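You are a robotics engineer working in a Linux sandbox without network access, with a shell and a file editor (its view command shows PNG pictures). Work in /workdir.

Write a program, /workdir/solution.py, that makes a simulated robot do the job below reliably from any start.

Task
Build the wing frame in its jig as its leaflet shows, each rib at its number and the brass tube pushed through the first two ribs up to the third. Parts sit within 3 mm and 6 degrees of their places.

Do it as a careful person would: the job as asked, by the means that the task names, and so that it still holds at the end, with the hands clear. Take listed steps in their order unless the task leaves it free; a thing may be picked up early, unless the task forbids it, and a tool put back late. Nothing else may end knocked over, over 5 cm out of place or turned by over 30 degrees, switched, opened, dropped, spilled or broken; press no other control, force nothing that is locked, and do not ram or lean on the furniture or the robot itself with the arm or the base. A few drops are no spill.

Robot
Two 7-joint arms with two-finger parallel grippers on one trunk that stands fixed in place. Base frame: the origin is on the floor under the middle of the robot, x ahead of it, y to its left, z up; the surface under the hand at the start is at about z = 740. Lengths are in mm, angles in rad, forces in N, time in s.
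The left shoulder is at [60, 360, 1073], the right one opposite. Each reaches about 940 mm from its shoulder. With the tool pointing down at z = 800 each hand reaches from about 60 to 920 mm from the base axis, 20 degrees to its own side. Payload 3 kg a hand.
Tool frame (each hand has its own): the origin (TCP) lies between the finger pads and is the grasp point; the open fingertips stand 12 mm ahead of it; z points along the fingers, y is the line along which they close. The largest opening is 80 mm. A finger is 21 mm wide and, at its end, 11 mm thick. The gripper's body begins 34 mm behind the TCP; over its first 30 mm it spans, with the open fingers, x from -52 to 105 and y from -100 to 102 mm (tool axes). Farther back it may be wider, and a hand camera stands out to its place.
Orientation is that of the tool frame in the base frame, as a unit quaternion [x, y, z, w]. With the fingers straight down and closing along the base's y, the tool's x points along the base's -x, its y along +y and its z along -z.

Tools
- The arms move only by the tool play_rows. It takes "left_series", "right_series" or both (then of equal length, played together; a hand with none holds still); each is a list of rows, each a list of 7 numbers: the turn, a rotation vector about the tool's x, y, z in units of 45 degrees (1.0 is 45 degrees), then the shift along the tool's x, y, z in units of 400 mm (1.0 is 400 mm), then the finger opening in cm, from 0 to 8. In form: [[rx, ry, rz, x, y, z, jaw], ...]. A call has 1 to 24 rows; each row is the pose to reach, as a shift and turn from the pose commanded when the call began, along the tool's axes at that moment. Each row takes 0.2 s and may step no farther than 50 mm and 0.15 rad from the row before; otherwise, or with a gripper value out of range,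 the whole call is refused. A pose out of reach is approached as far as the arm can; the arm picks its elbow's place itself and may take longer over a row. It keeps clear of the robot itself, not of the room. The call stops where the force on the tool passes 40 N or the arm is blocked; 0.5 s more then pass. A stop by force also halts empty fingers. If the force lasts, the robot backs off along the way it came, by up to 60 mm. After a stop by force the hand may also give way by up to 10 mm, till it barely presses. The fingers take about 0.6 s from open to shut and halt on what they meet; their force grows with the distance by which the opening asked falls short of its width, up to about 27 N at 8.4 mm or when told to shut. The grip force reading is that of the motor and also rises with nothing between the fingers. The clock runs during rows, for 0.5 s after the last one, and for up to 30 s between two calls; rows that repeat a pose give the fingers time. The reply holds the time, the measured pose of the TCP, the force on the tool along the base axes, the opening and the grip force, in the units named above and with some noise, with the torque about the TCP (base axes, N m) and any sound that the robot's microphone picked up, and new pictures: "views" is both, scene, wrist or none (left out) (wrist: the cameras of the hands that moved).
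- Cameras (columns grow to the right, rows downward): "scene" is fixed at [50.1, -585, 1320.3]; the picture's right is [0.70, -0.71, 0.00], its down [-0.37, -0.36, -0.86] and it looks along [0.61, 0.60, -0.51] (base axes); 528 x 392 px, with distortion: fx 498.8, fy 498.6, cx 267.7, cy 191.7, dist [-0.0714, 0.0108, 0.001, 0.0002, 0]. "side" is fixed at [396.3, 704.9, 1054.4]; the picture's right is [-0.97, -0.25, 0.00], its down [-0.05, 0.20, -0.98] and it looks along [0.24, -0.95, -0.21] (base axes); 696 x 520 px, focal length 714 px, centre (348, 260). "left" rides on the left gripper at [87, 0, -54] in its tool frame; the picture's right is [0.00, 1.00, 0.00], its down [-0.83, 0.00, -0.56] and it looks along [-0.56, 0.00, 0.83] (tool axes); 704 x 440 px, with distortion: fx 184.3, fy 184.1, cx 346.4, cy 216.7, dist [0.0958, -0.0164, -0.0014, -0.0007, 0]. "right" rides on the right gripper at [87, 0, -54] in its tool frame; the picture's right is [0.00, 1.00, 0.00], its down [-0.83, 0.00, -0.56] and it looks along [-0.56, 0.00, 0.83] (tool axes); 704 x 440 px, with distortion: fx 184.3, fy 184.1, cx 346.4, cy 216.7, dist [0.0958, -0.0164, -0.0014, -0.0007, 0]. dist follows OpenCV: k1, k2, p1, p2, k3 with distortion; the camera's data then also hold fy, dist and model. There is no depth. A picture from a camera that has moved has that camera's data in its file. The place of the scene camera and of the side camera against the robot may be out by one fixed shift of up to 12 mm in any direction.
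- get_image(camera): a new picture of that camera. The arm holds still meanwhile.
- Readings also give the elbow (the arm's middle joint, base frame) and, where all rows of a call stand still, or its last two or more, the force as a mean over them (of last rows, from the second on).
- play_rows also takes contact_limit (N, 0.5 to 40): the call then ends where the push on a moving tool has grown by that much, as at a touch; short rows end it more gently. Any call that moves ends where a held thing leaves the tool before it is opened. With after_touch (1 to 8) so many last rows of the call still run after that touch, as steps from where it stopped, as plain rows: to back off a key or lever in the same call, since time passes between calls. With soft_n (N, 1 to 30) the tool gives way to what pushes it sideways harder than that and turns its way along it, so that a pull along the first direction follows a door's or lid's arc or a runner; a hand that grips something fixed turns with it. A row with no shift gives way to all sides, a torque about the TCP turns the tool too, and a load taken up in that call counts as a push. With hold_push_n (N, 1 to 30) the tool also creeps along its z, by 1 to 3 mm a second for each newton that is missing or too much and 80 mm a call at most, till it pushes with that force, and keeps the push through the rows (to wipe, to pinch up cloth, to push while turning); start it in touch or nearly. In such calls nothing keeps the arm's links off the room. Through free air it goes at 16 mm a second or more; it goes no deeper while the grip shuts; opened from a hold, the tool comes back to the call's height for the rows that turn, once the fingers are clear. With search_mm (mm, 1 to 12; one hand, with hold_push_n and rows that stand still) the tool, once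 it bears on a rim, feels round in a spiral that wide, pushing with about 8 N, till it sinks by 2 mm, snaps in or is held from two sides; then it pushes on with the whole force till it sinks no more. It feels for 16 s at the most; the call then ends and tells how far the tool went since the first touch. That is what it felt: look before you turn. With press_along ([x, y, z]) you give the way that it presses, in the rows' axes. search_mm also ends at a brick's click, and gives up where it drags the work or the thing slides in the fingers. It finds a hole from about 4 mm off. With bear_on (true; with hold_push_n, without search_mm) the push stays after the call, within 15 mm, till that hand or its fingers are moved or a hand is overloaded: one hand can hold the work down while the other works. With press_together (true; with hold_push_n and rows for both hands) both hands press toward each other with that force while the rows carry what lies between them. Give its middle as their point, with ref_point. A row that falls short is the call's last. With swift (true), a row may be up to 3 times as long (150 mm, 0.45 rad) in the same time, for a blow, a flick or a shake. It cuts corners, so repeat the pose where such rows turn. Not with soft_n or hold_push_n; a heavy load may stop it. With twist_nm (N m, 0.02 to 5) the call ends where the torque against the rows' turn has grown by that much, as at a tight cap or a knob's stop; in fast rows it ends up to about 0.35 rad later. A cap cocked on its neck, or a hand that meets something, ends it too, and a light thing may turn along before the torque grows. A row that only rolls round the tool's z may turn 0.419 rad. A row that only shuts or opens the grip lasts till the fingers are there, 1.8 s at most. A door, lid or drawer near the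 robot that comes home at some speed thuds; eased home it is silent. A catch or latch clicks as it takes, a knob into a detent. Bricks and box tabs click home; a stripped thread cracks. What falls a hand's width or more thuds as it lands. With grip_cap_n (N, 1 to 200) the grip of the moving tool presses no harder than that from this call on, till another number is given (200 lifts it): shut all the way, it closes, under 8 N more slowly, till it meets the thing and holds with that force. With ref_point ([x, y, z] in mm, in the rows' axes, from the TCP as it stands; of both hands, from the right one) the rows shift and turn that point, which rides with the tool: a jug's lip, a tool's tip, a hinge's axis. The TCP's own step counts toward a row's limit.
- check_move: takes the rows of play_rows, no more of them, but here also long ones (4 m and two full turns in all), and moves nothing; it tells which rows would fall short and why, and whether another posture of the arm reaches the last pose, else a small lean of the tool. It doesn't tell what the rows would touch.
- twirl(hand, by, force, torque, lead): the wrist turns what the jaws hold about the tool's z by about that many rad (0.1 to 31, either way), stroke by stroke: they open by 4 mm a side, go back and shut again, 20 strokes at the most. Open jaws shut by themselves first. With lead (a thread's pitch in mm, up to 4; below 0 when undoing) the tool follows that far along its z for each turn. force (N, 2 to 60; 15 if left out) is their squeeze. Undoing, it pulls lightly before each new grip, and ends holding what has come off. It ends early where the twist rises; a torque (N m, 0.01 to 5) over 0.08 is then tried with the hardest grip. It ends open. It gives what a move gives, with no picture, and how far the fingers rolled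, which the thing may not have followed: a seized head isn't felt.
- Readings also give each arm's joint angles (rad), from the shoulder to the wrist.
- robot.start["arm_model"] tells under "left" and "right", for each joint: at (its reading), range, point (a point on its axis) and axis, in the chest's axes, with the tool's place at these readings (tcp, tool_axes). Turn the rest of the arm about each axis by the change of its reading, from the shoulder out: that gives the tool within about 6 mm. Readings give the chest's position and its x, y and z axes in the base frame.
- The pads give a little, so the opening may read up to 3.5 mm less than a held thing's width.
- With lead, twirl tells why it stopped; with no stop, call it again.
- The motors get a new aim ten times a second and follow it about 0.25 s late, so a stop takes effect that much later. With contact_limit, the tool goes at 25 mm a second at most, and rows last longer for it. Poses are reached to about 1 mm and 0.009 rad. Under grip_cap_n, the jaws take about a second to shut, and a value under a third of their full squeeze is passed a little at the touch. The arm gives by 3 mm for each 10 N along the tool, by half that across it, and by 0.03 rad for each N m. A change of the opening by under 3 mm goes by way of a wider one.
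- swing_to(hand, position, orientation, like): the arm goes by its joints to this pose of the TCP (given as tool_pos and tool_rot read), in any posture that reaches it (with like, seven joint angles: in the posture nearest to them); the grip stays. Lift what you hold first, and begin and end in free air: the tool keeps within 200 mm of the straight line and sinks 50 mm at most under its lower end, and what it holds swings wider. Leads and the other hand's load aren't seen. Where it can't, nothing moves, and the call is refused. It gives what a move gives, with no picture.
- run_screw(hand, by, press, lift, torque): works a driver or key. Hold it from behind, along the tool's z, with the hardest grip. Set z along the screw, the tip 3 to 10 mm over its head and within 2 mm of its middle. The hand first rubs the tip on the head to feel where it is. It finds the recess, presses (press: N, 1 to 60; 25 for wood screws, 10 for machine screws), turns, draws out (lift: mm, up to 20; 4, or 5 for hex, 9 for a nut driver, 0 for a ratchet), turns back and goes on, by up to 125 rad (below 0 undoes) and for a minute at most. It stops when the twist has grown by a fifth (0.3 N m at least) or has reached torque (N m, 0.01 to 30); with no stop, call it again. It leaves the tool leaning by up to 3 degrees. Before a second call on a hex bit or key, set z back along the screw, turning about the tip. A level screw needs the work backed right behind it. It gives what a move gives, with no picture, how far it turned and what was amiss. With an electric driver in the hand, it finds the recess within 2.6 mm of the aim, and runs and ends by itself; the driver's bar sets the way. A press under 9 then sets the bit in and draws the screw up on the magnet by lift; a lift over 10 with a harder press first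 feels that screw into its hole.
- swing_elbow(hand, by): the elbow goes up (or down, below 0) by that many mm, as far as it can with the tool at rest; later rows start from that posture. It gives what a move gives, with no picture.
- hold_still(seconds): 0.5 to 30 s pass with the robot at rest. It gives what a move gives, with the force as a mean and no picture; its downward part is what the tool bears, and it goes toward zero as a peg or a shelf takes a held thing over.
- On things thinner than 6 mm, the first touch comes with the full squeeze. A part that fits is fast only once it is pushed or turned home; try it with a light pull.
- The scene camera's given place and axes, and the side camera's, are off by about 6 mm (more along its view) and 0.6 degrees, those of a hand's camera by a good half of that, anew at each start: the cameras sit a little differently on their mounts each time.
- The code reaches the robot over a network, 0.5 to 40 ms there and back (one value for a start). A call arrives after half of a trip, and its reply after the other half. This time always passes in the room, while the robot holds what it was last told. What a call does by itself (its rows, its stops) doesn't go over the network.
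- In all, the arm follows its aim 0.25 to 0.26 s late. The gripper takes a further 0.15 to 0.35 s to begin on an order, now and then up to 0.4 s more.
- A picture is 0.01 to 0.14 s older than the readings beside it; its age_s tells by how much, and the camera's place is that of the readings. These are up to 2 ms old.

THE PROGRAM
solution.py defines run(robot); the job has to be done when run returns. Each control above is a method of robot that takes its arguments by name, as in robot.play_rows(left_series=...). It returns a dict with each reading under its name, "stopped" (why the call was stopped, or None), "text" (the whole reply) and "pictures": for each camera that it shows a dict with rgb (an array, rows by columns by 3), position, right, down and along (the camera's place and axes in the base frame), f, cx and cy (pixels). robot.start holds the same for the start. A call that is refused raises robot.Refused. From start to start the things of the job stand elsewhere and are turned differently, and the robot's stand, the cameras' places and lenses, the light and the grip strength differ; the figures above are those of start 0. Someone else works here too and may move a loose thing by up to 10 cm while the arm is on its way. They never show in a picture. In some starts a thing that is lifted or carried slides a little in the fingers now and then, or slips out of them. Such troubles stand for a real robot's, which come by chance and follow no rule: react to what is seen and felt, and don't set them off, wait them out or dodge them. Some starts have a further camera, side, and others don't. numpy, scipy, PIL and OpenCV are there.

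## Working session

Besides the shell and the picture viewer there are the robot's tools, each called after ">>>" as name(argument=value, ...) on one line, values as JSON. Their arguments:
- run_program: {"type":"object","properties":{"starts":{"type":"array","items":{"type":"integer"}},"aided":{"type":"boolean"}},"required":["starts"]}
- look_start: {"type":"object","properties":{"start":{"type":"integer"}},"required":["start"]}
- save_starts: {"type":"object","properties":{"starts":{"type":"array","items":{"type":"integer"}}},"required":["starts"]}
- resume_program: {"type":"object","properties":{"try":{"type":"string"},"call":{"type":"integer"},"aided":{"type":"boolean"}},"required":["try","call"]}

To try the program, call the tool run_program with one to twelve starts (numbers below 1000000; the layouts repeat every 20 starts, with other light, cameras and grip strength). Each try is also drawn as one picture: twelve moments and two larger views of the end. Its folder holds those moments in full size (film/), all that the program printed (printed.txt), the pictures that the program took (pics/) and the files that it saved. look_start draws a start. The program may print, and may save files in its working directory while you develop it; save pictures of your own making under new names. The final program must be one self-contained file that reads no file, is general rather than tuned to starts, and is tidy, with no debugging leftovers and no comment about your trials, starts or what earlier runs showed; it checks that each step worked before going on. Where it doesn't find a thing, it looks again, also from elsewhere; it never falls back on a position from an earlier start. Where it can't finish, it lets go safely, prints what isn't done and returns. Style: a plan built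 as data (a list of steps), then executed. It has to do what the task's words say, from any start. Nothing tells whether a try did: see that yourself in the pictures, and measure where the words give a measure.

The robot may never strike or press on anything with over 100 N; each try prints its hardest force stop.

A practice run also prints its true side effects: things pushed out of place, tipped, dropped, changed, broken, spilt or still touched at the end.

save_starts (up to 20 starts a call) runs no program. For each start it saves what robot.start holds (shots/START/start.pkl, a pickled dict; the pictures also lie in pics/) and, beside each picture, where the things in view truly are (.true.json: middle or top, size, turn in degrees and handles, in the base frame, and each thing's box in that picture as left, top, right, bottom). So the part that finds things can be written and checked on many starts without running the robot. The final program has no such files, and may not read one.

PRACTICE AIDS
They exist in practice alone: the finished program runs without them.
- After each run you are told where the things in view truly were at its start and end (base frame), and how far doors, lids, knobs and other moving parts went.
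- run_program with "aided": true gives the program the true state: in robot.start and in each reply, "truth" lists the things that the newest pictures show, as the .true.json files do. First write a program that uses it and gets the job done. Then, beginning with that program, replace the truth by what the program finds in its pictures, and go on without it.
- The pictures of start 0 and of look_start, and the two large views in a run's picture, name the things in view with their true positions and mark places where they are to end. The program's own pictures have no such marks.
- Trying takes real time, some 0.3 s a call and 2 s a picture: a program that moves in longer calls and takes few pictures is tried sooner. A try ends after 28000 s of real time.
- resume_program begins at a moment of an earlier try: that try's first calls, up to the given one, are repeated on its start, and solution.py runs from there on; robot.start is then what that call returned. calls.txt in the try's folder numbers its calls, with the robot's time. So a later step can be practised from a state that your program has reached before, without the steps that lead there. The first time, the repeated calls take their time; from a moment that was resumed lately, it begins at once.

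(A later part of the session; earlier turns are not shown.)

```bash
cd /workdir; cat src/c_vision.py
```

```text
# ---------------------------------------------------------------- vision

class View:
    """One picture of a hand's camera."""

    def __init__(self, hand, picture):
        self.hand, self.tool = hand, hand.tool
        self.rgb = np.asarray(picture["rgb"], np.float32)
        self.focal = np.array([picture["f"], picture.get("fy", picture["f"])])
        self.centre = np.array([picture["cx"], picture["cy"]])
        self.dist = picture.get("dist", np.zeros(5))
        self.given = pose(picture["position"])
        self.given[:3, :3] = np.transpose([picture["right"], picture["down"], picture["along"]])
        self.clear = np.zeros(self.rgb.shape[:2], np.uint8)
        self.clear[6:-66, 6:-6] = 1
        for piece in fingers_as_seen(hand.gap):
            outline = cv2.convexHull(np.int32(self.project(apply(self.tool, piece)).round()))
            cv2.fillConvexPoly(self.clear, outline, 0)
            cv2.polylines(self.clear, [outline], True, 0, 1 if hand.gap < 40 else 12)

    @property
    def frame(self):
        return self.given @ self.hand.mount_error

    def project(self, points):
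        """The pixels of base-frame points; those out of the lens's range land far outside."""
        local = apply(inverse(self.frame), points)
        x, y = np.moveaxis(local[..., :2] / np.maximum(local[..., 2:], 1e-3), -1, 0)
        k1, k2, p1, p2, k3 = self.dist
        x, y = np.clip(x, -5, 5), np.clip(y, -5, 5)
        r2 = np.minimum(x * x + y * y, 4.5)
        gain = 1 + r2 * (k1 + r2 * (k2 + r2 * k3))
        bent = (x * gain + 2 * p1 * x * y + p2 * (r2 + 2 * x * x), y * gain + p1 * (r2 + 2 * y * y) + 2 * p2 * x * y)
        return np.stack(bent, -1) * self.focal + self.centre

    def usable(self, pixels):
        """Whether the pixels lie in the picture, clear of the gripper."""
        return sample(self.clear, pixels, order=0) > 0

    def classes(self):
        """How much each pixel looks like wood, dark plastic, paper and the mat; the gripper's body gives the white."""
        white = np.median(self.rgb[-40:-5, 200:-200], axis=(0, 1))
        rgb = cv2.GaussianBlur(self.rgb, (0, 0), 0.6) / white
        red, green, blue = np.moveaxis(rgb, -1, 0)
        level = rgb.mean(2)
        wood = ramp((red - blue) / (0.4 * level + 0.6), 0.09, 0.22) * ramp(red - green, -0.08, -0.02)
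        mat = ramp((green - red) / (level + 0.05), 0.1, 0.22)
        plain, light = np.clip(1 - wood - mat, 0, 1), ramp(level, 0.45, 0.65)
        return np.dstack([wood, plain * (1 - light), plain * light, mat]).astype(np.float32)


def ramp(values, low, high):
    return np.clip((values - low) / (high - low), 0, 1)


def sample(image, pixels, order=1):
    return map_coordinates(image, [pixels[..., 1], pixels[..., 0]], order=order)


def overhead(views, mix, points):
    """The mix of classes that the views show on a level grid of points, the steep and near views counting most."""
    total, weights = 0.0, 1e-12
    for view in views:
        pixels = view.project(points).astype(np.float32)
        sight = view.frame[:3, 3] - points
        weight = sight[..., 2] ** 4 / np.sum(sight ** 2, -1) ** 3
        weight *= cv2.remap(view.clear, pixels, None, cv2.INTER_NEAREST)
        total += weight * cv2.remap(view.classes[..., :len(mix)] @ np.float32(mix), pixels, None, cv2.INTER_LINEAR)
        weights += weight
    return total / weights


def level_grid(xs, ys, z):
    return np.stack(np.broadcast_arrays(xs[None], ys[:, None], z), -1)


def outside(points, region):
    """How far each point lies outside the outline of the region's points, as seen from above."""
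    lines = ConvexHull(region[:, :2]).equations
    return (points[..., :2] @ lines[:, :2].T + lines[:, 2]).max(-1)


def find_mat(views):
    """The corners of the green mat that covers the bench, as far as it is near."""
    grid = level_grid(np.arange(350, 1000, 4), np.arange(-600, 600, 4), TABLE)
    green = cv2.morphologyEx(np.uint8(overhead(views, (0, 0, 0, 1), grid) > 0.5), cv2.MORPH_OPEN, np.ones((4, 4)))
    patches = cv2.connectedComponents(green)[1]
    points = grid[patches == 1 + np.argmax(np.bincount(patches.ravel())[1:])]
    return points[ConvexHull(points[:, :2]).vertices]


def stencil(corners, cell):
    """Points and weights that add up to 1 on a footprint and 0 around it; the ends count as much as the middle."""
    low, high = corners[:, :2].min(0), corners[:, :2].max(0)
    axes = [np.arange(a - 5 * cell, b + 5 * cell, cell / 2) for a, b in zip(low, high)]
    points = np.stack(np.meshgrid(*axes), -1).reshape(-1, 2)
    out = outside(points, corners)
    long = np.argmax(high - low)
    along = points[:, long] - (low + high)[long] / 2
    beyond = np.abs(along) - (high - low)[long] / 2
    abreast = (points[:, 1 - long] > low[1 - long]) & (points[:, 1 - long] < high[1 - long])
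    inside, ring = out < 0, (out > 1.5 * cell) & (out < 4.5 * cell)
    weights = (inside / inside.sum() - (ring & (beyond < 0)) / np.sum(ring & (beyond < 0))) / 3
    for end in (along < 0, along > 0):
        within, past = inside & end & (beyond > -4 * cell), ring & end & abreast & (beyond > 0)
        weights += (within / within.sum() - past / past.sum()) / 3
    return points[weights != 0], weights[weights != 0]


def search(views, corners, mix, centre, span, yaws, cell=1.5, taken=()):
    """The best place (score, pose) for a footprint within the span of the centre, whose z is the height to look at.

    The outlines in taken belong to other things and are blanked out.
    """
    points, weights = stencil(corners, cell)
    radius = int(np.linalg.norm(points, axis=1).max() / cell) + 2
    counts = np.ceil(np.broadcast_to(span, 2) / cell).astype(int)
    xs, ys = (middle + cell * np.arange(-count - radius, count + radius + 1) for middle, count in zip(centre, counts))
    grid = level_grid(xs, ys, centre[2])
    seen = overhead(views, mix, grid).astype(np.float32)
    for other in taken:
        outline = cv2.convexHull(np.int32(((other[:, :2] - (xs[0], ys[0])) / cell).round()))
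        cv2.fillConvexPoly(seen, outline, 0)
        cv2.polylines(seen, [outline], True, 0, 2)
    best = (-np.inf, None)
    for yaw in yaws:
        cells = np.int32((points @ pose(z=yaw)[:2, :2].T / cell).round()) + radius
        kernel = np.zeros((2 * radius + 1,) * 2, np.float32)
        np.add.at(kernel, (cells[:, 1], cells[:, 0]), weights)
        _, score, _, (column, row) = cv2.minMaxLoc(cv2.matchTemplate(seen, kernel, cv2.TM_CCORR))
        if score > best[0]:
            best = (score, pose(grid[row + radius, column + radius], z=yaw))
    return best


def outline_samples(view, thing, others):
    """The thing's edges that stand out against the background: points and directions across them, in its frame."""
    shape, eye = thing.shape, apply(inverse(thing.pose), view.frame[:3, 3])
    sight = shape.points - eye
    facing = np.einsum("ijk,ik->ij", shape.normals, unit(sight))
    rim = (facing[:, 0] * facing[:, 1] < 0) & view.usable(view.project(apply(thing.pose, shape.points)))
    points, sight = shape.points[rim], sight[rim]
    across = unit(np.cross(shape.tangents[rim], sight))
    across *= np.sign(np.einsum("ik,ijk->i", across, shape.normals[rim]))[:, None]
    depth = np.linalg.norm(sight, axis=1)
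    pixel = across * depth[:, None] / (1.2 * view.focal[0])
    free = np.isfinite(shape.hit(eye, unit(sight - 1.2 * pixel)))
    for steps in (0.3, 2.5):
        free &= np.isinf(shape.hit(eye, unit(sight + steps * pixel)))
    free &= shape.hit(eye, unit(sight - 0.05 * pixel)) > depth - 1.5
    points, across, tangents, pixel, depth = (a[free] for a in (points, across, shape.tangents[rim], pixel, depth))
    free = np.ones(len(points), bool)
    for other in others:
        into = inverse(other.pose) @ thing.pose
        for steps in (-2, 2.5):
            met = other.bulk.hit(apply(into, eye), unit(points + steps * pixel - eye) @ into[:3, :3].T)
            free &= np.isinf(met) if other.colour == thing.colour and steps > 0 else met > depth - 1.5
    return points[free], across[free], tangents[free]


def printed_samples(view, thing, others):
    """The points of the thing's printed lines that nothing covers."""
    points, tangents = thing.lines[:, 0], thing.lines[:, 1]
    across = np.cross(tangents, (0, 0, 1))
    free = view.usable(view.project(apply(thing.pose, points)))
    for other in (thing, *others):
        into = inverse(other.pose) @ thing.pose
        eye = apply(inverse(other.pose), view.frame[:3, 3])
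        for side in (-2.5, 2.5):
            sight = apply(into, points[free] + side * across[free]) - eye
            free[free] = other.bulk.hit(eye, unit(sight)) > np.linalg.norm(sight, axis=1) - 1
    return points[free], across[free], tangents[free]


def find_edges(view, thing, samples, reach, printed):
    """Looks across each sample for the picture's edge or line, as far as reach pixels.

    Gives the points that were in sight, the pixels found, the directions across them, and which were found.
    """
    points, across, tangents = samples
    pixels, ahead, aside = (view.project(apply(thing.pose, points + 0.1 * step)) for step in (0, tangents, across))
    normals = unit(ahead - pixels) @ [[0, 1], [-1, 0]]
    normals *= np.sign(np.sum((aside - pixels) * normals, 1))[:, None]
    seen = view.usable(pixels + 2.5 * normals) & view.usable(pixels - 2.5 * normals)
    points, pixels, normals = points[seen], pixels[seen], normals[seen]
    offsets = np.arange(-reach - 5, reach + 5.1, 0.25)
    profiles = sample(view.rgb @ np.float32(thing.colour), pixels[:, None] + normals[:, None] * offsets[:, None])
    if printed:
        strength, least = -gaussian_filter1d(profiles, 6, order=2) * 36, 1.5
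    else:
        strength, least = -gaussian_filter1d(profiles, 3.5, order=1) * 4, 3.5
    peaks = np.zeros_like(strength)
    inner = strength[:, 1:-1]
    peaks[:, 1:-1] = inner * ((inner >= strength[:, :-2]) & (inner > strength[:, 2:]))
    best = np.argmax(peaks * (np.abs(offsets) <= reach) * (1 - 0.5 * np.abs(offsets) / reach), 1).clip(1, len(offsets) - 2)
    before, peak, after = (strength[np.arange(len(best)), best + k] for k in (-1, 0, 1))
    offset = offsets[best] + 0.125 * (before - after) / np.minimum(before - 2 * peak + after, -1e-6)
    return points, pixels + normals * offset[:, None], normals, (peak > least) & (np.abs(offset) <= reach)


def fit(views, thing, spread, others=(), reaches=(6, 3, 2), calibrate=False):
    """Moves the thing's pose till its edges lie on the pictures'; gives the share of them that then do.

    spread: how far the pose may be off, in mm along and degrees about the thing's axes. With calibrate,
    the views are of one hand and the error of its camera's mount is found as well.
    """
    start, swell = thing.pose, 0.0
    firmness = 1 / np.r_[spread[:3], np.radians(spread[3:]), 0.15, np.r_[5, 5, 5, 0.01, 0.01, 0.01][:6 * calibrate]]
    share = 0.0
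    for reach in reaches:
        found = [(view, False, *find_edges(view, thing, outline_samples(view, thing, others), reach, False))
                 for view in views]
        if thing.lines is not None:
            found += [(view, True, *find_edges(view, thing, printed_samples(view, thing, others), reach, True))
                      for view in views]
        for _ in range(4):
            slopes, misses, hits = [], [], []
            for view, printed, points, pixels, normals, good in found:
                placed = apply(thing.pose, points)
                now = view.project(placed)
                slope = np.stack([np.sum((view.project(placed + step) - now) * normals, 1) for step in 0.01 * np.eye(3)], 1) / 0.01
                own, lens = slope @ thing.pose[:3, :3], slope @ view.frame[:3, :3]
                columns = [own, np.cross(points, own), np.full((len(points), 1), 1.0 - printed)]
                if calibrate:
                    columns += [-lens, -np.cross(apply(inverse(view.frame), placed), lens)]
                slopes.append(np.hstack(columns))
                misses.append(np.sum((pixels - now) * normals, 1) - swell * (not printed))
                hits.append(good)
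            slopes, misses, hits = map(np.concatenate, (slopes, misses, hits))
            weights = hits / (1 + (misses / (reach / 4)) ** 2)
            off = np.r_[untwist(inverse(start) @ thing.pose), swell, untwist(views[0].hand.mount_error)[:6 * calibrate]]
            step = np.linalg.solve(slopes.T * weights @ slopes + np.diag(firmness ** 2),
                                   slopes.T @ (weights * misses) - firmness ** 2 * off)
            thing.pose = thing.pose @ twist(step[:6])
            swell += step[6]
            if calibrate:
                views[0].hand.mount_error = views[0].hand.mount_error @ twist(step[7:])
        share = np.sum(hits & (np.abs(misses) < 1.0)) / (len(misses) + 5)
    return share
```

```bash
cd /workdir; cat src/d_hand.py src/e_bench.py
```

```text
# ---------------------------------------------------------------- the hands

DOWN = pose(y=180)
CAMERA = np.array([87.0, 0.0, -54.0])
WIDE = 80.0
UP = np.array([0.0, 0.0, 1.0])


def tool_pose(place, yaw=0.0, lean=0.0, roll=0.0):
    """Fingers down. At yaw 0 the camera is on the robot's side; lean points the fingers away from it."""
    return pose(place, z=yaw, y=-lean, x=roll) @ DOWN


def camera_pose(place, yaw=0.0, lean=0.0, roll=0.0):
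    """The tool's pose that puts its camera at the place."""
    return tool_pose(place, yaw, lean, roll) @ pose(-CAMERA)


class Hand:
    """One arm with its gripper and camera."""

    def __init__(self, robot, side):
        self.robot, self.side = robot, side
        self.sign = 1 if side == "left" else -1
        self.shoulder = np.array([60.0, 360.0 * self.sign, 1073.0])
        self.rest = tool_pose((600, 560 * self.sign, 1000))
        self.mount_error = np.eye(4)
        # What it holds, that part's pose in the tool's frame, and the tool's pose where it was picked up.
        self.load = self.hold = self.origin = None
        self.read(robot.start)
        self.aim, self.jaw, self.first_joints = self.tool, WIDE, self.joints

    def read(self, reply):
        self.tool = pose(reply[f"{self.side}_tool_pos"])
        self.tool[:3, :3] = Rotation.from_quat(reply[f"{self.side}_tool_rot"]).as_matrix()
        self.gap, self.joints = reply[f"{self.side}_finger_gap"], list(reply[f"{self.side}_joint angles"])
        self.force = np.array(reply.get(f"{self.side}_mean force", reply[f"{self.side}_ft_force"]), float)
        if self.load:
            self.load.pose = self.tool @ self.hold

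    def look(self):
        return View(self, self.robot.get_image(camera=self.side)["pictures"][self.side])

    def yaw(self, tool):
        """The tool's yaw, counted within the wrist's travel, and how far that is from the travel's middle."""
        axes = tool @ DOWN
        yaw = np.degrees(np.arctan2(axes[1, 0] - axes[0, 1], axes[0, 0] + axes[1, 1]))
        out = tool[:3, 3] - self.shoulder
        middle = np.degrees(np.arctan2(out[1], out[0])) - 45 * self.sign
        off = (yaw - middle + 180) % 360 - 180
        return middle + off, abs(off)

    def spare_reach(self, tool):
        """How many mm the arm has to spare at this pose; below 0 it is out of reach."""
        out = apply(tool, (0, 0, -207)) - self.shoulder
        along = out @ tool[:3, 2]
        stretch = np.hypot(np.linalg.norm(out - along * tool[:3, 2]) - 88, along)
        return min(713 - stretch, stretch - 260, 4 * (148 - self.yaw(tool)[1]))

    def path(self, start, end, step=40.0, ease=True):
        """Poses for rows from start to end, turning the way that the wrist allows."""
        yaws = self.yaw(start)[0], self.yaw(end)[0]
        tilts = [pose(z=-yaw) @ moved(tool, -tool[:3, 3]) for yaw, tool in zip(yaws, (start, end))]
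        turn = np.radians(abs(yaws[1] - yaws[0])) + np.linalg.norm(untwist(inverse(tilts[0]) @ tilts[1])[3:])
        shift = end[:3, 3] - start[:3, 3]
        rows = max(np.linalg.norm(shift) / step, turn / min(0.13, step / 150))
        count = int(max(1.5 * rows, np.sqrt(20 * rows)) if ease else rows) + 1
        shares = np.arange(1, count + 1) / count
        shares = shares ** 2 * (3 - 2 * shares) if ease else shares
        return [pose(start[:3, 3] + shift * share, z=np.interp(share, (0, 1), yaws)) @ between(*tilts, share)
                for share in shares]

    def play(self, tools, jaw=None, **options):
        """Runs through the poses, one to a row; tells whether a touch stopped it."""
        self.jaw = self.jaw if jaw is None else float(np.clip(jaw, 0, WIDE))
        for first in range(0, len(tools), 24):
            batch = tools[first:first + 24]
            steps = [untwist(inverse(self.aim) @ tool) for tool in batch]
            rows = [[*map(float, step[3:] / (np.pi / 4)), *map(float, step[:3] / 400), self.jaw / 10] for step in steps]
            reply = self.robot.play_rows(**{f"{self.side}_series": rows}, **options)
            self.read(reply)
            stopped, miss = reply["stopped"], untwist(inverse(batch[-1]) @ self.tool)
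            if stopped and "left the tool" in stopped and self.load:
                self.load.forget()
                self.load = None
            elif stopped and "contact_limit" in options:
                start, way = self.aim[:3, 3], (batch[-1] - self.aim)[:3, 3]
                self.aim = between(self.aim, batch[-1], (self.tool[:3, 3] - start) @ way / max(way @ way, 1e-6))
                return True
            if stopped or "hold_push_n" not in options and max(np.linalg.norm(miss[:3]) / 12, np.linalg.norm(miss[3:]) / 0.08) > 1:
                self.aim = self.tool
                note("SHORT", batch[-1], self.tool, self.spare_reach(batch[-1]), reply["text"].split("\n")[0], reply[f"{self.side}_joint angles"])
                raise Setback(f"the {self.side} hand {stopped}") if stopped else OutOfReach(f"the {self.side} hand fell short")
            self.aim = batch[-1]
        return False

    def go(self, *stops, jaw=None, step=40.0):
        tools = [self.aim]
        for stop in stops:
            if not np.allclose(stop, tools[-1], atol=1e-3):
                tools += self.path(tools[-1], stop, step)
        self.play(tools[1:] + tools[-1:], jaw)
        # Rows count from the robot's own aim, which the readings show only roughly.
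        self.aim = between(self.aim, self.tool, 0.3)

    def unwind(self):
        """Swings the arm back to its first posture if its shoulder has wound round, which would shorten its reach."""
        if abs(self.joints[0] - self.first_joints[0]) > 1.8:
            note("UNWIND", self.joints)
            with contextlib.suppress(self.robot.Refused):
                self.read(self.robot.swing_to(hand=self.side, position=self.aim[:3, 3].tolist(), like=self.first_joints,
                                              orientation=Rotation.from_matrix(self.aim[:3, :3]).as_quat().tolist()))
                self.aim = self.tool
            note("UNWOUND", self.joints, self.tool)

    def settle_on(self, goal, tolerance=0.35):
        """Corrects the pose until the readings show it at the goal."""
        self.go(goal, step=12.0)
        for _ in range(6):
            miss = untwist(inverse(goal) @ self.tool)
            if np.hypot(*miss[:2]) < tolerance and abs(miss[2]) < 2 * tolerance and np.abs(miss[3:]).max() < tolerance / 100:
                break
            self.aim = between(self.aim, self.tool, 0.5)
            self.play([goal])

    def feel(self, goal, limit=2.0, step=0.8):
        """Moves slowly toward the goal; tells whether it touched something on the way."""
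        return self.play(self.path(self.aim, goal, step, ease=False), contact_limit=limit)

    def bear(self, tools, way, force, **options):
        """Runs through the poses while creeping along the way to keep up that force."""
        self.play(tools, hold_push_n=force, press_along=[*map(float, way @ self.aim[:3, :3])], **options)
        self.aim = self.tool

    def press(self, way, force, far):
        """Creeps along the way, giving to the sides, till that force holds it up; tells whether it did so soon enough."""
        start = self.tool
        while (self.tool - start)[:3, 3] @ way < far:
            before = self.tool
            self.bear([self.aim] * 4, way, force, soft_n=1)
            note("press", (self.tool - start)[:3, 3], self.force)
            if np.linalg.norm((self.tool - before)[:3, 3]) < 0.25:
                return True
        return False

    def drag(self, shift, force=3.0):
        """Moves level by the shift while bearing down with the force; ends early where the fingers sink."""
        start = self.tool
        for stop in self.path(start, moved(start, shift), 9.0, ease=False):
            sunk = (self.tool - start)[2, 3]
            note("drag", (self.tool - start)[:3, 3], self.force)
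            if sunk < -2.5:
                break
            self.bear(self.path(self.aim, moved(stop, sunk * UP), 1.5, ease=False), -UP, force)

    def set_jaw(self, opening, **options):
        self.play([self.aim] * 3, opening, **options)


# ---------------------------------------------------------------- the bench

# How far a thing may be from where it is thought to be: mm along, then degrees about its axes.
STANDING = (10.0, 10.0, 0.005, 0.002, 0.002, 3.0)
LYING = (3.0, 3.0, 0.4, 0.05, 0.02, 2.0)
ASKEW = (3.0, 3.0, 8.0, 0.3, 8.0, 3.0)
RACK_PLACES = {"trailing edge": 48, "leading edge": 21, "lower spar": -2, "upper spar": -25}
JIG_VIEWS = (((-20, 0, 165), 0, -20), ((-120, 0, 95), 0, 20), ((-70, -50, 120), 40, 0),
             ((-20, -100, 110), 80, 10), ((-20, 100, 110), -80, 10))


class Bench:
    """The two hands, and what is known of the things before them."""

    def __init__(self, robot):
        self.things = kit()
        self.jig, self.holder, self.rack, self.leaflet = (
            self.things[name] for name in ("jig", "rib holder", "stick holder", "leaflet"))
        self.hands = [Hand(robot, "right"), Hand(robot, "left")]
        self.built = []
        self.tried = []
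        self.mat = None
        self.calibrated = False
        self.shifts = itertools.cycle((0, 35, -25, 70))

    def known(self, *but):
        return [thing for thing in self.things.values() if thing.pose is not None and thing not in but]

    def home(self, part):
        return self.jig.pose @ part.home

    def has_tried(self, tool):
        """Whether fingers have set to work at about this pose before."""
        steps = [untwist(inverse(tool) @ earlier) for earlier in self.tried]
        return any(np.linalg.norm(step[:3]) < 5 and np.linalg.norm(step[3:]) < 0.05 for step in steps)

    # ---- room to move

    def fits(self, shape, place, margin, *but):
        """Whether the shape, put there, keeps this far from the table and the things."""
        if apply(place, shape.corners)[:, 2].min() < TABLE + min(margin, 0.8):
            return False
        return all(distance(shape, place, thing.bulk, thing.pose, margin) >= margin for thing in self.known(*but))

    def is_free(self, hand, tool, opening, margin=6.0):
        """Whether the hand, with what it holds, can stand at this pose in free air."""
        return (hand.spare_reach(tool) > -3 and self.fits(gripper_shape(round(opening)), tool, margin, hand.load)
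                and (not hand.load or self.fits(hand.load.shape, tool @ hand.hold, margin, hand.load)))

    def park(self, hand):
        if np.abs(hand.aim - hand.rest).max() > 20:
            self.travel(hand, hand.rest, alone=False)
            note("parked", hand.joints)
            hand.unwind()

    def travel(self, hand, goal, jaw=None, alone=True):
        """Takes the hand to the goal by a clear way; to be alone, it waits for the other one to make room."""
        for other in self.hands:
            if alone and other is not hand:
                self.park(other)
        opening = hand.gap if jaw is None else max(jaw, hand.gap)
        near = np.linalg.norm((goal - hand.aim)[:3, 3]) < 150
        for height, back in ((0, 0), (835, 0), (890, 0), (950, 0), (950, 70), (1000, 150))[1 - near:]:
            ups = [moved(tool, (0, 0, max(0, height - tool[2, 3]))) for tool in (hand.aim, goal)]
            over = [moved(tool, (-back, 0, 0)) for tool in ups]
            if all(self.is_free(hand, tool, opening, 4.0) for tool in hand.path(*over, 20, ease=False)):
                if height:
                    hand.go(ups[0], over[0])
                return hand.go(over[1], ups[1], goal, jaw=jaw)
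        raise Setback(f"no clear way for the {hand.side} hand")

    # ---- looking

    def look_from(self, hand, tools, enough=99):
        """Pictures from those of the poses that the hand can take."""
        views = []
        for tool in tools:
            if len(views) < enough and hand.spare_reach(tool) > 0 and self.is_free(hand, tool, WIDE):
                with contextlib.suppress(OutOfReach):
                    self.travel(hand, tool, WIDE)
                views.append(hand.look())
        return views

    def place(self, thing, where):
        """Sets a thing's pose; the parts that are built move with the jig."""
        thing.pose = where
        for part in self.built if thing is self.jig else ():
            part.pose = self.home(part)

    def fit(self, views, thing, spread=LYING, reaches=(6, 3, 2), calibrate=False):
        """Refines a thing's pose; gives the share of its edges that the pictures confirm."""
        note("fit?", thing.name, thing.pose)
        share = fit(views, thing, spread, self.known(thing), reaches, calibrate) if views else 0.0
        self.place(thing, thing.pose)
        note("fit", thing.name, len(views), share, thing.pose)
        return share

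    def spot(self, views, thing, places, span, turns, level=0.0, mix=(1, 0, 0), cell=1.5):
        """Searches round each of the places for the thing's footprint, and moves the thing to the best."""
        taken = [apply(other.pose, other.shape.corners) for other in self.known(thing)
                 if other.kind != "fixture" and thing.kind != "fixture"]
        found = []
        for place in places:
            lying = moved(place, -place[:3, 3])
            score, best = search(views, apply(pose(z=-heading(place)) @ lying, thing.bulk.corners), mix,
                                 place[:3, 3] + (0, 0, level), span, heading(place) + np.asarray(turns), cell, taken)
            found.append((score, moved(best, (0, 0, -level)) @ pose(z=-heading(place)) @ lying))
        score, best = max(found, key=lambda item: item[0])
        self.place(thing, best)
        note("spot", thing.name, score, thing.pose)
        return score

    def best_fit(self, views, thing, starts, spread=LYING, reaches=(8, 4, 2)):
        """Fits the thing from each of the poses, and keeps the best."""
        results = []
        for start in starts:
            self.place(thing, start)
            results.append((self.fit(views, thing, spread, reaches), thing.pose))
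        share, best = max(results, key=lambda item: item[0])
        self.place(thing, best)
        return share

    def fit_loose(self, views, part, starts):
        """Fits a loose part. The tube may lie aslant, unless it is down on the table."""
        share = self.best_fit(views, part, starts, ASKEW if part.kind == "tube" else LYING, (6, 3, 2))
        if part.kind == "tube" and part.pose[2, 3] < TABLE + 6.5:
            share = self.best_fit(views, part, [pose((*part.pose[:2, 3], TABLE + 4), z=heading(part.pose))], LYING, (4, 2))
        return share

    def survey(self):
        """Looks over the whole bench, each time from other places, and finds every thing anew."""
        shift = next(self.shifts)
        views = []
        for hand in self.hands:
            views += self.look_from(hand, [camera_pose((680 - shift, y * hand.sign + shift, 1000), -90 * hand.sign, -22)
                                           for y in (285, 165, 45)])
        for thing in self.things.values():
            thing.forget()
        if not self.calibrated:
            self.find_fixtures(views, 0.0)
            self.calibrate(views)
        self.find_fixtures(views, 0.4)
        self.mat = find_mat(views)
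        loose = [part for part in self.things.values() if part.kind != "fixture" and part not in self.built]
        self.find_ribs(views, [part for part in loose if part.kind == "rib"])
        for part in loose:
            self.find_part(views, part)
        for fixture in (self.rack, self.holder):
            self.fit(views, fixture, STANDING)

    def find_fixtures(self, views, least_share):
        score = self.spot(views, self.jig, [pose((650, -50, TABLE + BOARD))], (200, 300), range(-90, 90, 2), 0, (0, 0.5, 1), 3)
        if self.best_fit(views, self.jig, self.jig.both_ways(), STANDING, (10, 6, 3)) < least_share or score < 0.25:
            raise Setback("the jig was not found")
        behind = pose(apply(self.jig.pose, (180, 0, -BOARD)))
        self.spot(views, self.rack, [behind], 120, range(-30, 31, 2), 4, (0.5, 1, 0), 2)
        self.fit(views, self.rack, STANDING)
        self.spot(views, self.holder, [pose((620, 150, TABLE))], (170, 230), range(-90, 90, 2), 5, (0.5, 1, 0), 2)
        self.fit(views, self.holder, STANDING)
        foot = box((0, 12), (-210, 210), (0, 1))
        self.leaflet.pose = search(views, foot, (0.3, 0, 1), apply(self.rack.pose, (80, 90, 0)), (100, 130), range(-15, 16), 2)[1]
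        self.fit(views, self.leaflet, STANDING, (12, 8, 4, 2))

    def calibrate(self, overview):
        """Finds how each hand's camera sits on its mount, from pictures of the jig."""
        for hand in self.hands[::-1]:
            middle = self.jig.pose @ pose((0, 20 + 80 * hand.sign, 0))
            overview = overview + self.look_from(hand, [middle @ camera_pose(*view) for view in JIG_VIEWS])
        for hand, spread in zip(self.hands, (STANDING, (0.003,) * 6)):
            views = [view for view in overview if view.hand is hand]
            if self.fit(views, self.jig, spread, (10, 6, 3, 2), calibrate=True) < 0.7:
                raise Setback("the pictures of the jig do not agree")
            note("mount", hand.side, hand.mount_error)
        self.calibrated = True

    def find_ribs(self, views, ribs):
        """Tells by their lengths which rib stands in which slot of the holder."""
        if not ribs:
            return
        views = views + self.look_from(self.hands[1], [
            self.holder.pose @ camera_pose((x, 10, 170), 0, -15) for x in (-70, 0, 60)])
        self.fit(views, self.holder, STANDING)
        choices = []
        for turn in (0, 180):
            slots = [self.holder.pose @ pose(z=turn) @ pose((x, -15.5, 12), z=90) for x in SLOTS]
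            scores = np.array([[search(views, rib.shape.corners, (1, 0, 0), slot[:3, 3] + (0, 0, 4), 3, [heading(slot)])[0]
                                for slot in slots] for rib in ribs])
            pairs = linear_sum_assignment(scores, maximize=True)
            note("ribs", turn, pairs[1], scores[pairs])
            choices.append((scores[pairs].sum(), [slots[k] for k in pairs[1]]))
        for rib, slot in zip(ribs, max(choices, key=lambda choice: choice[0])[1]):
            rib.pose = slot

    def find_part(self, views, part):
        """Looks for a part where it is kept and where it was last; its pose stays unknown if it is at neither."""
        if part.kind == "strip":
            place = self.rack.pose @ pose((RACK_PLACES[part.name], 0, 18), z=90)
            self.spot(views, part, [place], (8, 15), np.arange(-3, 3.1, 0.5), 3)
        elif part.kind == "rib":
            self.spot(views, part, [part.pose], 3, [0], 4)
        elif part.kind == "block":
            self.spot(views, part, [pose((700, 50, z)) for z in (TABLE, TABLE + BOARD)], (220, 330), range(0, 360, 4), 4)
        else:
            places = [self.rack.pose @ pose((-48, 0, z), z=90) for z in (4, 13, 22)]
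            self.spot(views, part, places, (70, 120), range(-90, 90, 3))
        starts = part.both_ways() if part.kind == "block" else [part.pose]
        if part.last_pose is not None:
            starts.append(part.last_pose)
        share = self.fit_loose(views, part, starts)
        note("found", part.name, share, part.pose)
        if share < 0.6:
            part.pose = None
```

```bash
cd /workdir; cat src/f_grip.py
```

```text
# ---------------------------------------------------------------- choosing grips

@dataclass(frozen=True)
class Handling:
    """How a kind of part is gripped. spots: (along, height) in its frame, the best first."""
    spots: tuple
    rolls: tuple
    lean_cost: float
    force: float


HANDLING = {
    "block": Handling(((-3, 15), (-3, 18), (-17, 18), (10, 15), (-24, 18)), (0, 5, -5), 0.3, 12),
    "strip": Handling(((-56.3, 9.5), (-12.3, 9.5), (-98, 9.5), (75.7, 9.5)), (0, 3, -3, 6, -6, 9, -9, 12, -12), 0.3, 20),
    "rib": Handling(((19.5, 19.5),), (0,), 0.3, 20),
    "tube": Handling(((18, 2), (16.5, 2), (24, 2), (18, 9), (24, 9), (30, 9), (8, 9), (0, 9)), (0, 5, -5), 1.0, 20),
}
LEANS = (0, 8, -8, 16, -16, 24, -24)
# The room that is wished for between each finger and the part on the way down, the least first.
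PLAYS = (0.7, 1.2, 1.6, 2.5, 4.0, 6.0)
RELEASE = 4.0


@dataclass
class Grip:
    """hold: the part's pose in the tool's frame; rest: where it has to be set down for a better grip, if so."""
    hand: Hand
    hold: np.ndarray
    rest: np.ndarray
    cost: float
    tool: np.ndarray = None
    opening: float = 0.0


@dataclass
class Push:
    """Fingers that go to start and move a part by the shift: from behind it, or by bearing on its top."""
    hand: Hand
    start: np.ndarray
    shift: np.ndarray
    opening: float
    on_top: bool


@dataclass
class Route:
    """How a part is taken: by the grip from the source pose, after the push to there if need be."""
    source: np.ndarray
    grip: Grip
    push: Push


def width_of(part):
    return part.shape.high[1] - part.shape.low[1]


def serves(bench, part, hand, tool, stations):
    """Whether the hand, standing like the tool in the part's frame, can bring the part to all the stations."""
    releasing = gripper_shape(round(width_of(part) + RELEASE))
    return (all(hand.spare_reach(station @ tool) > 3 for station in stations)
            and all(bench.fits(releasing, station @ tool, 0.8, part) for station in stations))


def grips_for(bench, part, goals):
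    """The ways to hold the part that serve one of the goals: (cost, stations, rest), the best first."""
    handling, grips = HANDLING[part.kind], []
    for hand, (rank, (along, height)), flip, lean in itertools.product(
            bench.hands, enumerate(handling.spots), (0, 180), LEANS):
        tool = tool_pose((along, 0, height), flip, lean)
        for cost, stations, rest in goals:
            if serves(bench, part, hand, tool, stations):
                grips.append(Grip(hand, inverse(tool), rest, cost + 2.5 * rank + flip / 45 + handling.lean_cost * abs(lean)))
                break
    return grips


def best_grip(bench, part, source, grips):
    """The best of the grips for which there is room when the part lies at the source, or None."""
    half, options = part.shape.high[2] / 2, []
    for grip, roll in itertools.product(grips, HANDLING[part.kind].rolls):
        tool = source @ pose((0, 0, half), x=roll) @ moved(inverse(grip.hold), (0, 0, -half))
        spare = grip.hand.spare_reach(tool)
        if spare > 3:
            options.append(replace(grip, tool=tool, cost=grip.cost + 0.8 * abs(roll) + 0.3 * max(0, 25 - spare),
                                   opening=width_of(part) + 2 * half * np.sin(np.radians(abs(roll)))))
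    best = None
    for grip in sorted(options, key=lambda option: option.cost):
        if best and best.cost < grip.cost + 20 / PLAYS[-1]:
            break
        plays = list(itertools.takewhile(lambda play: bench.fits(
            gripper_shape(round(grip.opening + 2 * play)), grip.tool, min(0.7 * play, 3.0), part), PLAYS))
        if plays and (not best or grip.cost + 20 / plays[-1] < best.cost):
            best = replace(grip, opening=grip.opening + 2 * plays[-1], cost=grip.cost + 20 / plays[-1])
    return best


def has_room(bench, part, push, margin):
    stops = [moved(push.start, push.shift * share) for share in np.linspace(0, 1, 6)]
    return (min(push.hand.spare_reach(stops[0]), push.hand.spare_reach(stops[-1])) > 3 * margin
            and all(bench.fits(gripper_shape(round(push.opening)), stop, margin, part) for stop in stops))


def on_tip(place, yaw, lean):
    """The tool's pose that has the lowest edge of its fingertips at the place."""
    return tool_pose(place, yaw, lean) @ pose((-10.9 * np.sign(lean), 0, -12))


def rakes(bench, strip, shift, leans):
    """Ways to pull a strip sideways with the open fingers behind it."""
    side, half = np.sign(shift @ strip.pose[:3, 1]), width_of(strip) / 2
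    for lean, facing, hand, along, level in itertools.product(leans, (1, -1), bench.hands, (-25, 25, 0), (-1, 3, 5, 7)):
        def tool_at(back):
            return on_tip((along, -side * back, level), -90 * side * facing, lean * facing)
        if level < strip.shape.high[2] - 2 and hand.spare_reach(strip.pose @ tool_at(half + 4)) > 3:
            touch = next(back for back in np.arange(half + 8, -half, -0.5)
                         if distance(gripper_shape(round(WIDE)), tool_at(back - 0.5), strip.shape, np.eye(4), 1) <= 0)
            if touch > 0.7 * half:
                yield Push(hand, strip.pose @ tool_at(touch + 2), shift + 2 * unit(shift), WIDE, False)


def drags(bench, part, shift):
    """Ways to slide a part with the fingertips on its top. Narrow strips would roll over."""
    def top_at(x, y):
        above = apply(part.pose, (x, y, 0)) + 100 * UP
        return above - UP * part.shape.hit(apply(inverse(part.pose), above), -UP[None] @ part.pose[:3, :3])[0]

    across, along = (heading(part.pose) + np.array(turns) for turns in ((90, -90), (0, 180)))
    if part.kind == "block":
        for lean, hand in itertools.product((0, 10, -10, 20, -20, 28, -28, 35, -35), bench.hands):
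            outward = np.degrees(np.arctan2(*(part.middle - hand.shoulder)[1::-1]))
            yield from (Push(hand, on_tip(top_at(-8, -2), yaw, lean), shift, 0, True)
                        for yaw in (outward, outward + 180, *across, *along))
    elif part.kind == "strip" and width_of(part) > 10:
        for lean, hand, x, yaw in itertools.product((10, -10, 20, -20, 24, -24), bench.hands, (0, -75, 75), across):
            yield Push(hand, on_tip(top_at(x, 0), yaw, lean), shift, 30, True)
    elif part.kind == "tube":
        for hand, aside, yaw in itertools.product(bench.hands, (0, 2, -2, 4, -4), across):
            yield Push(hand, on_tip(top_at(0, 0), yaw, 0) @ pose((aside, 0, 0)), shift, 0, True)


def choose_push(bench, part, shift):
    """A way to move the part by the shift that has not been tried yet, or None."""
    ways = drags(bench, part, shift)
    if part.kind == "strip":
        ways = itertools.chain(rakes(bench, part, shift, (1e-3, 8, 16, 20, 25)), ways, rakes(bench, part, shift, (35, 45)))
    fresh = (push for push in ways if not bench.has_tried(push.start))
    return next((push for margin, pushes in zip((2.5, 1.0), itertools.tee(fresh))
                 for push in pushes if has_room(bench, part, push, margin)), None)


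def free_shifts(bench, part, way, step, far):
    """The shifts along the way by which the part can slide without meeting anything."""
    def overhang(shift):
        return max(0, outside(apply(part.pose, part.shape.corners) + shift, bench.mat).max())

    def is_clear(shift):
        return bench.fits(part.shape, moved(part.pose, shift + 1.8 * UP), 1, part) and overhang(shift) <= overhang(0)
    return list(itertools.takewhile(is_clear, (way * length for length in np.arange(step, far, step))))


def forward(strip):
    """The level direction across the strip that points toward the robot."""
    return unit(strip.pose[:3, 1] * (1, 1, 0)) * -np.sign(strip.pose[0, 1])


def shifts_for(bench, part):
    """The shifts by which the part could be pushed to a better place, the shortest first."""
    shifts = []
    if part.kind == "strip":
        shifts = free_shifts(bench, part, forward(part), 4, 60)[1:]
    elif part.kind == "block":
        for angle in range(75, 286, 15):
            shifts += free_shifts(bench, part, pose(z=angle)[:3, 0], 12, 125)
    elif part.kind == "tube" and part.pose[2, 3] < TABLE + 6:
        for end, veer in itertools.product((0, 180), (0, 3, -3, 6, -6)):
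            shifts += free_shifts(bench, part, pose(z=heading(part.pose) + end + veer)[:3, 0], 15, 170)
    return sorted(shifts, key=np.linalg.norm)


def rests_for(bench, part):
    """Where the part can be set down for a new grip."""
    rests = []
    if part.kind == "block":
        rests = [bench.jig.pose @ pose((x, y + aside, SEAT + RIB_CRADLE), z=turn)
                 for y in RIB_YS[1:4] for turn, x, aside in ((0, -13, -1.5), (180, -25, 1.5))]
    elif part.kind == "tube":
        rests = [bench.rack.pose @ pose((-48, y, 22), z=turn) for turn in (90, -90) for y in (0, -8, 8)]
    return [rest for rest in rests if bench.fits(part.shape, moved(rest, 1.8 * UP), 1, part)]


def lies_of(part, where):
    """The poses in which the part looks the same as in this one."""
    return [where, where @ pose(z=180)] if part.kind == "tube" else [where]


def can_rise(bench, part, source):
    """Whether no other part hangs over the part when it lies at the source."""
    return all(bench.fits(part.shape, moved(source, up * UP), -0.8, part, bench.holder, bench.rack) for up in (5, 10, 15, 22))


def choose_route(bench, part, stations):
    """The least awkward way to take the part to the stations, or None."""
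    direct = grips_for(bench, part, [(0, stations, None)])
    goals = []
    for rest in rests_for(bench, part):
        onward = [best_grip(bench, part, lie, direct) for lie in lies_of(part, rest)]
        if any(onward):
            goals.append((6 + min(grip.cost for grip in onward if grip), [rest], rest))
    grips = direct + grips_for(bench, part, sorted(goals, key=lambda goal: goal[0]))
    routes = []
    for shift in [np.zeros(3)] + shifts_for(bench, part):
        effort = 9 * shift.any() + 0.08 * np.linalg.norm(shift)
        if routes and min(route[0] for route in routes) < effort + 6:
            break
        for source in lies_of(part, moved(part.pose, shift)):
            grip = can_rise(bench, part, source) and best_grip(bench, part, source, grips)
            if grip:
                routes.append((grip.cost + effort, shift, source, grip))
    for cost, shift, source, grip in sorted(routes, key=lambda route: route[0]):
        push = choose_push(bench, part, shift) if shift.any() else None
        if push or not shift.any():
            note("route", part.name, cost, describe(grip, source), push and describe_push(push))
            return Route(source, grip, push)
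    return None
```

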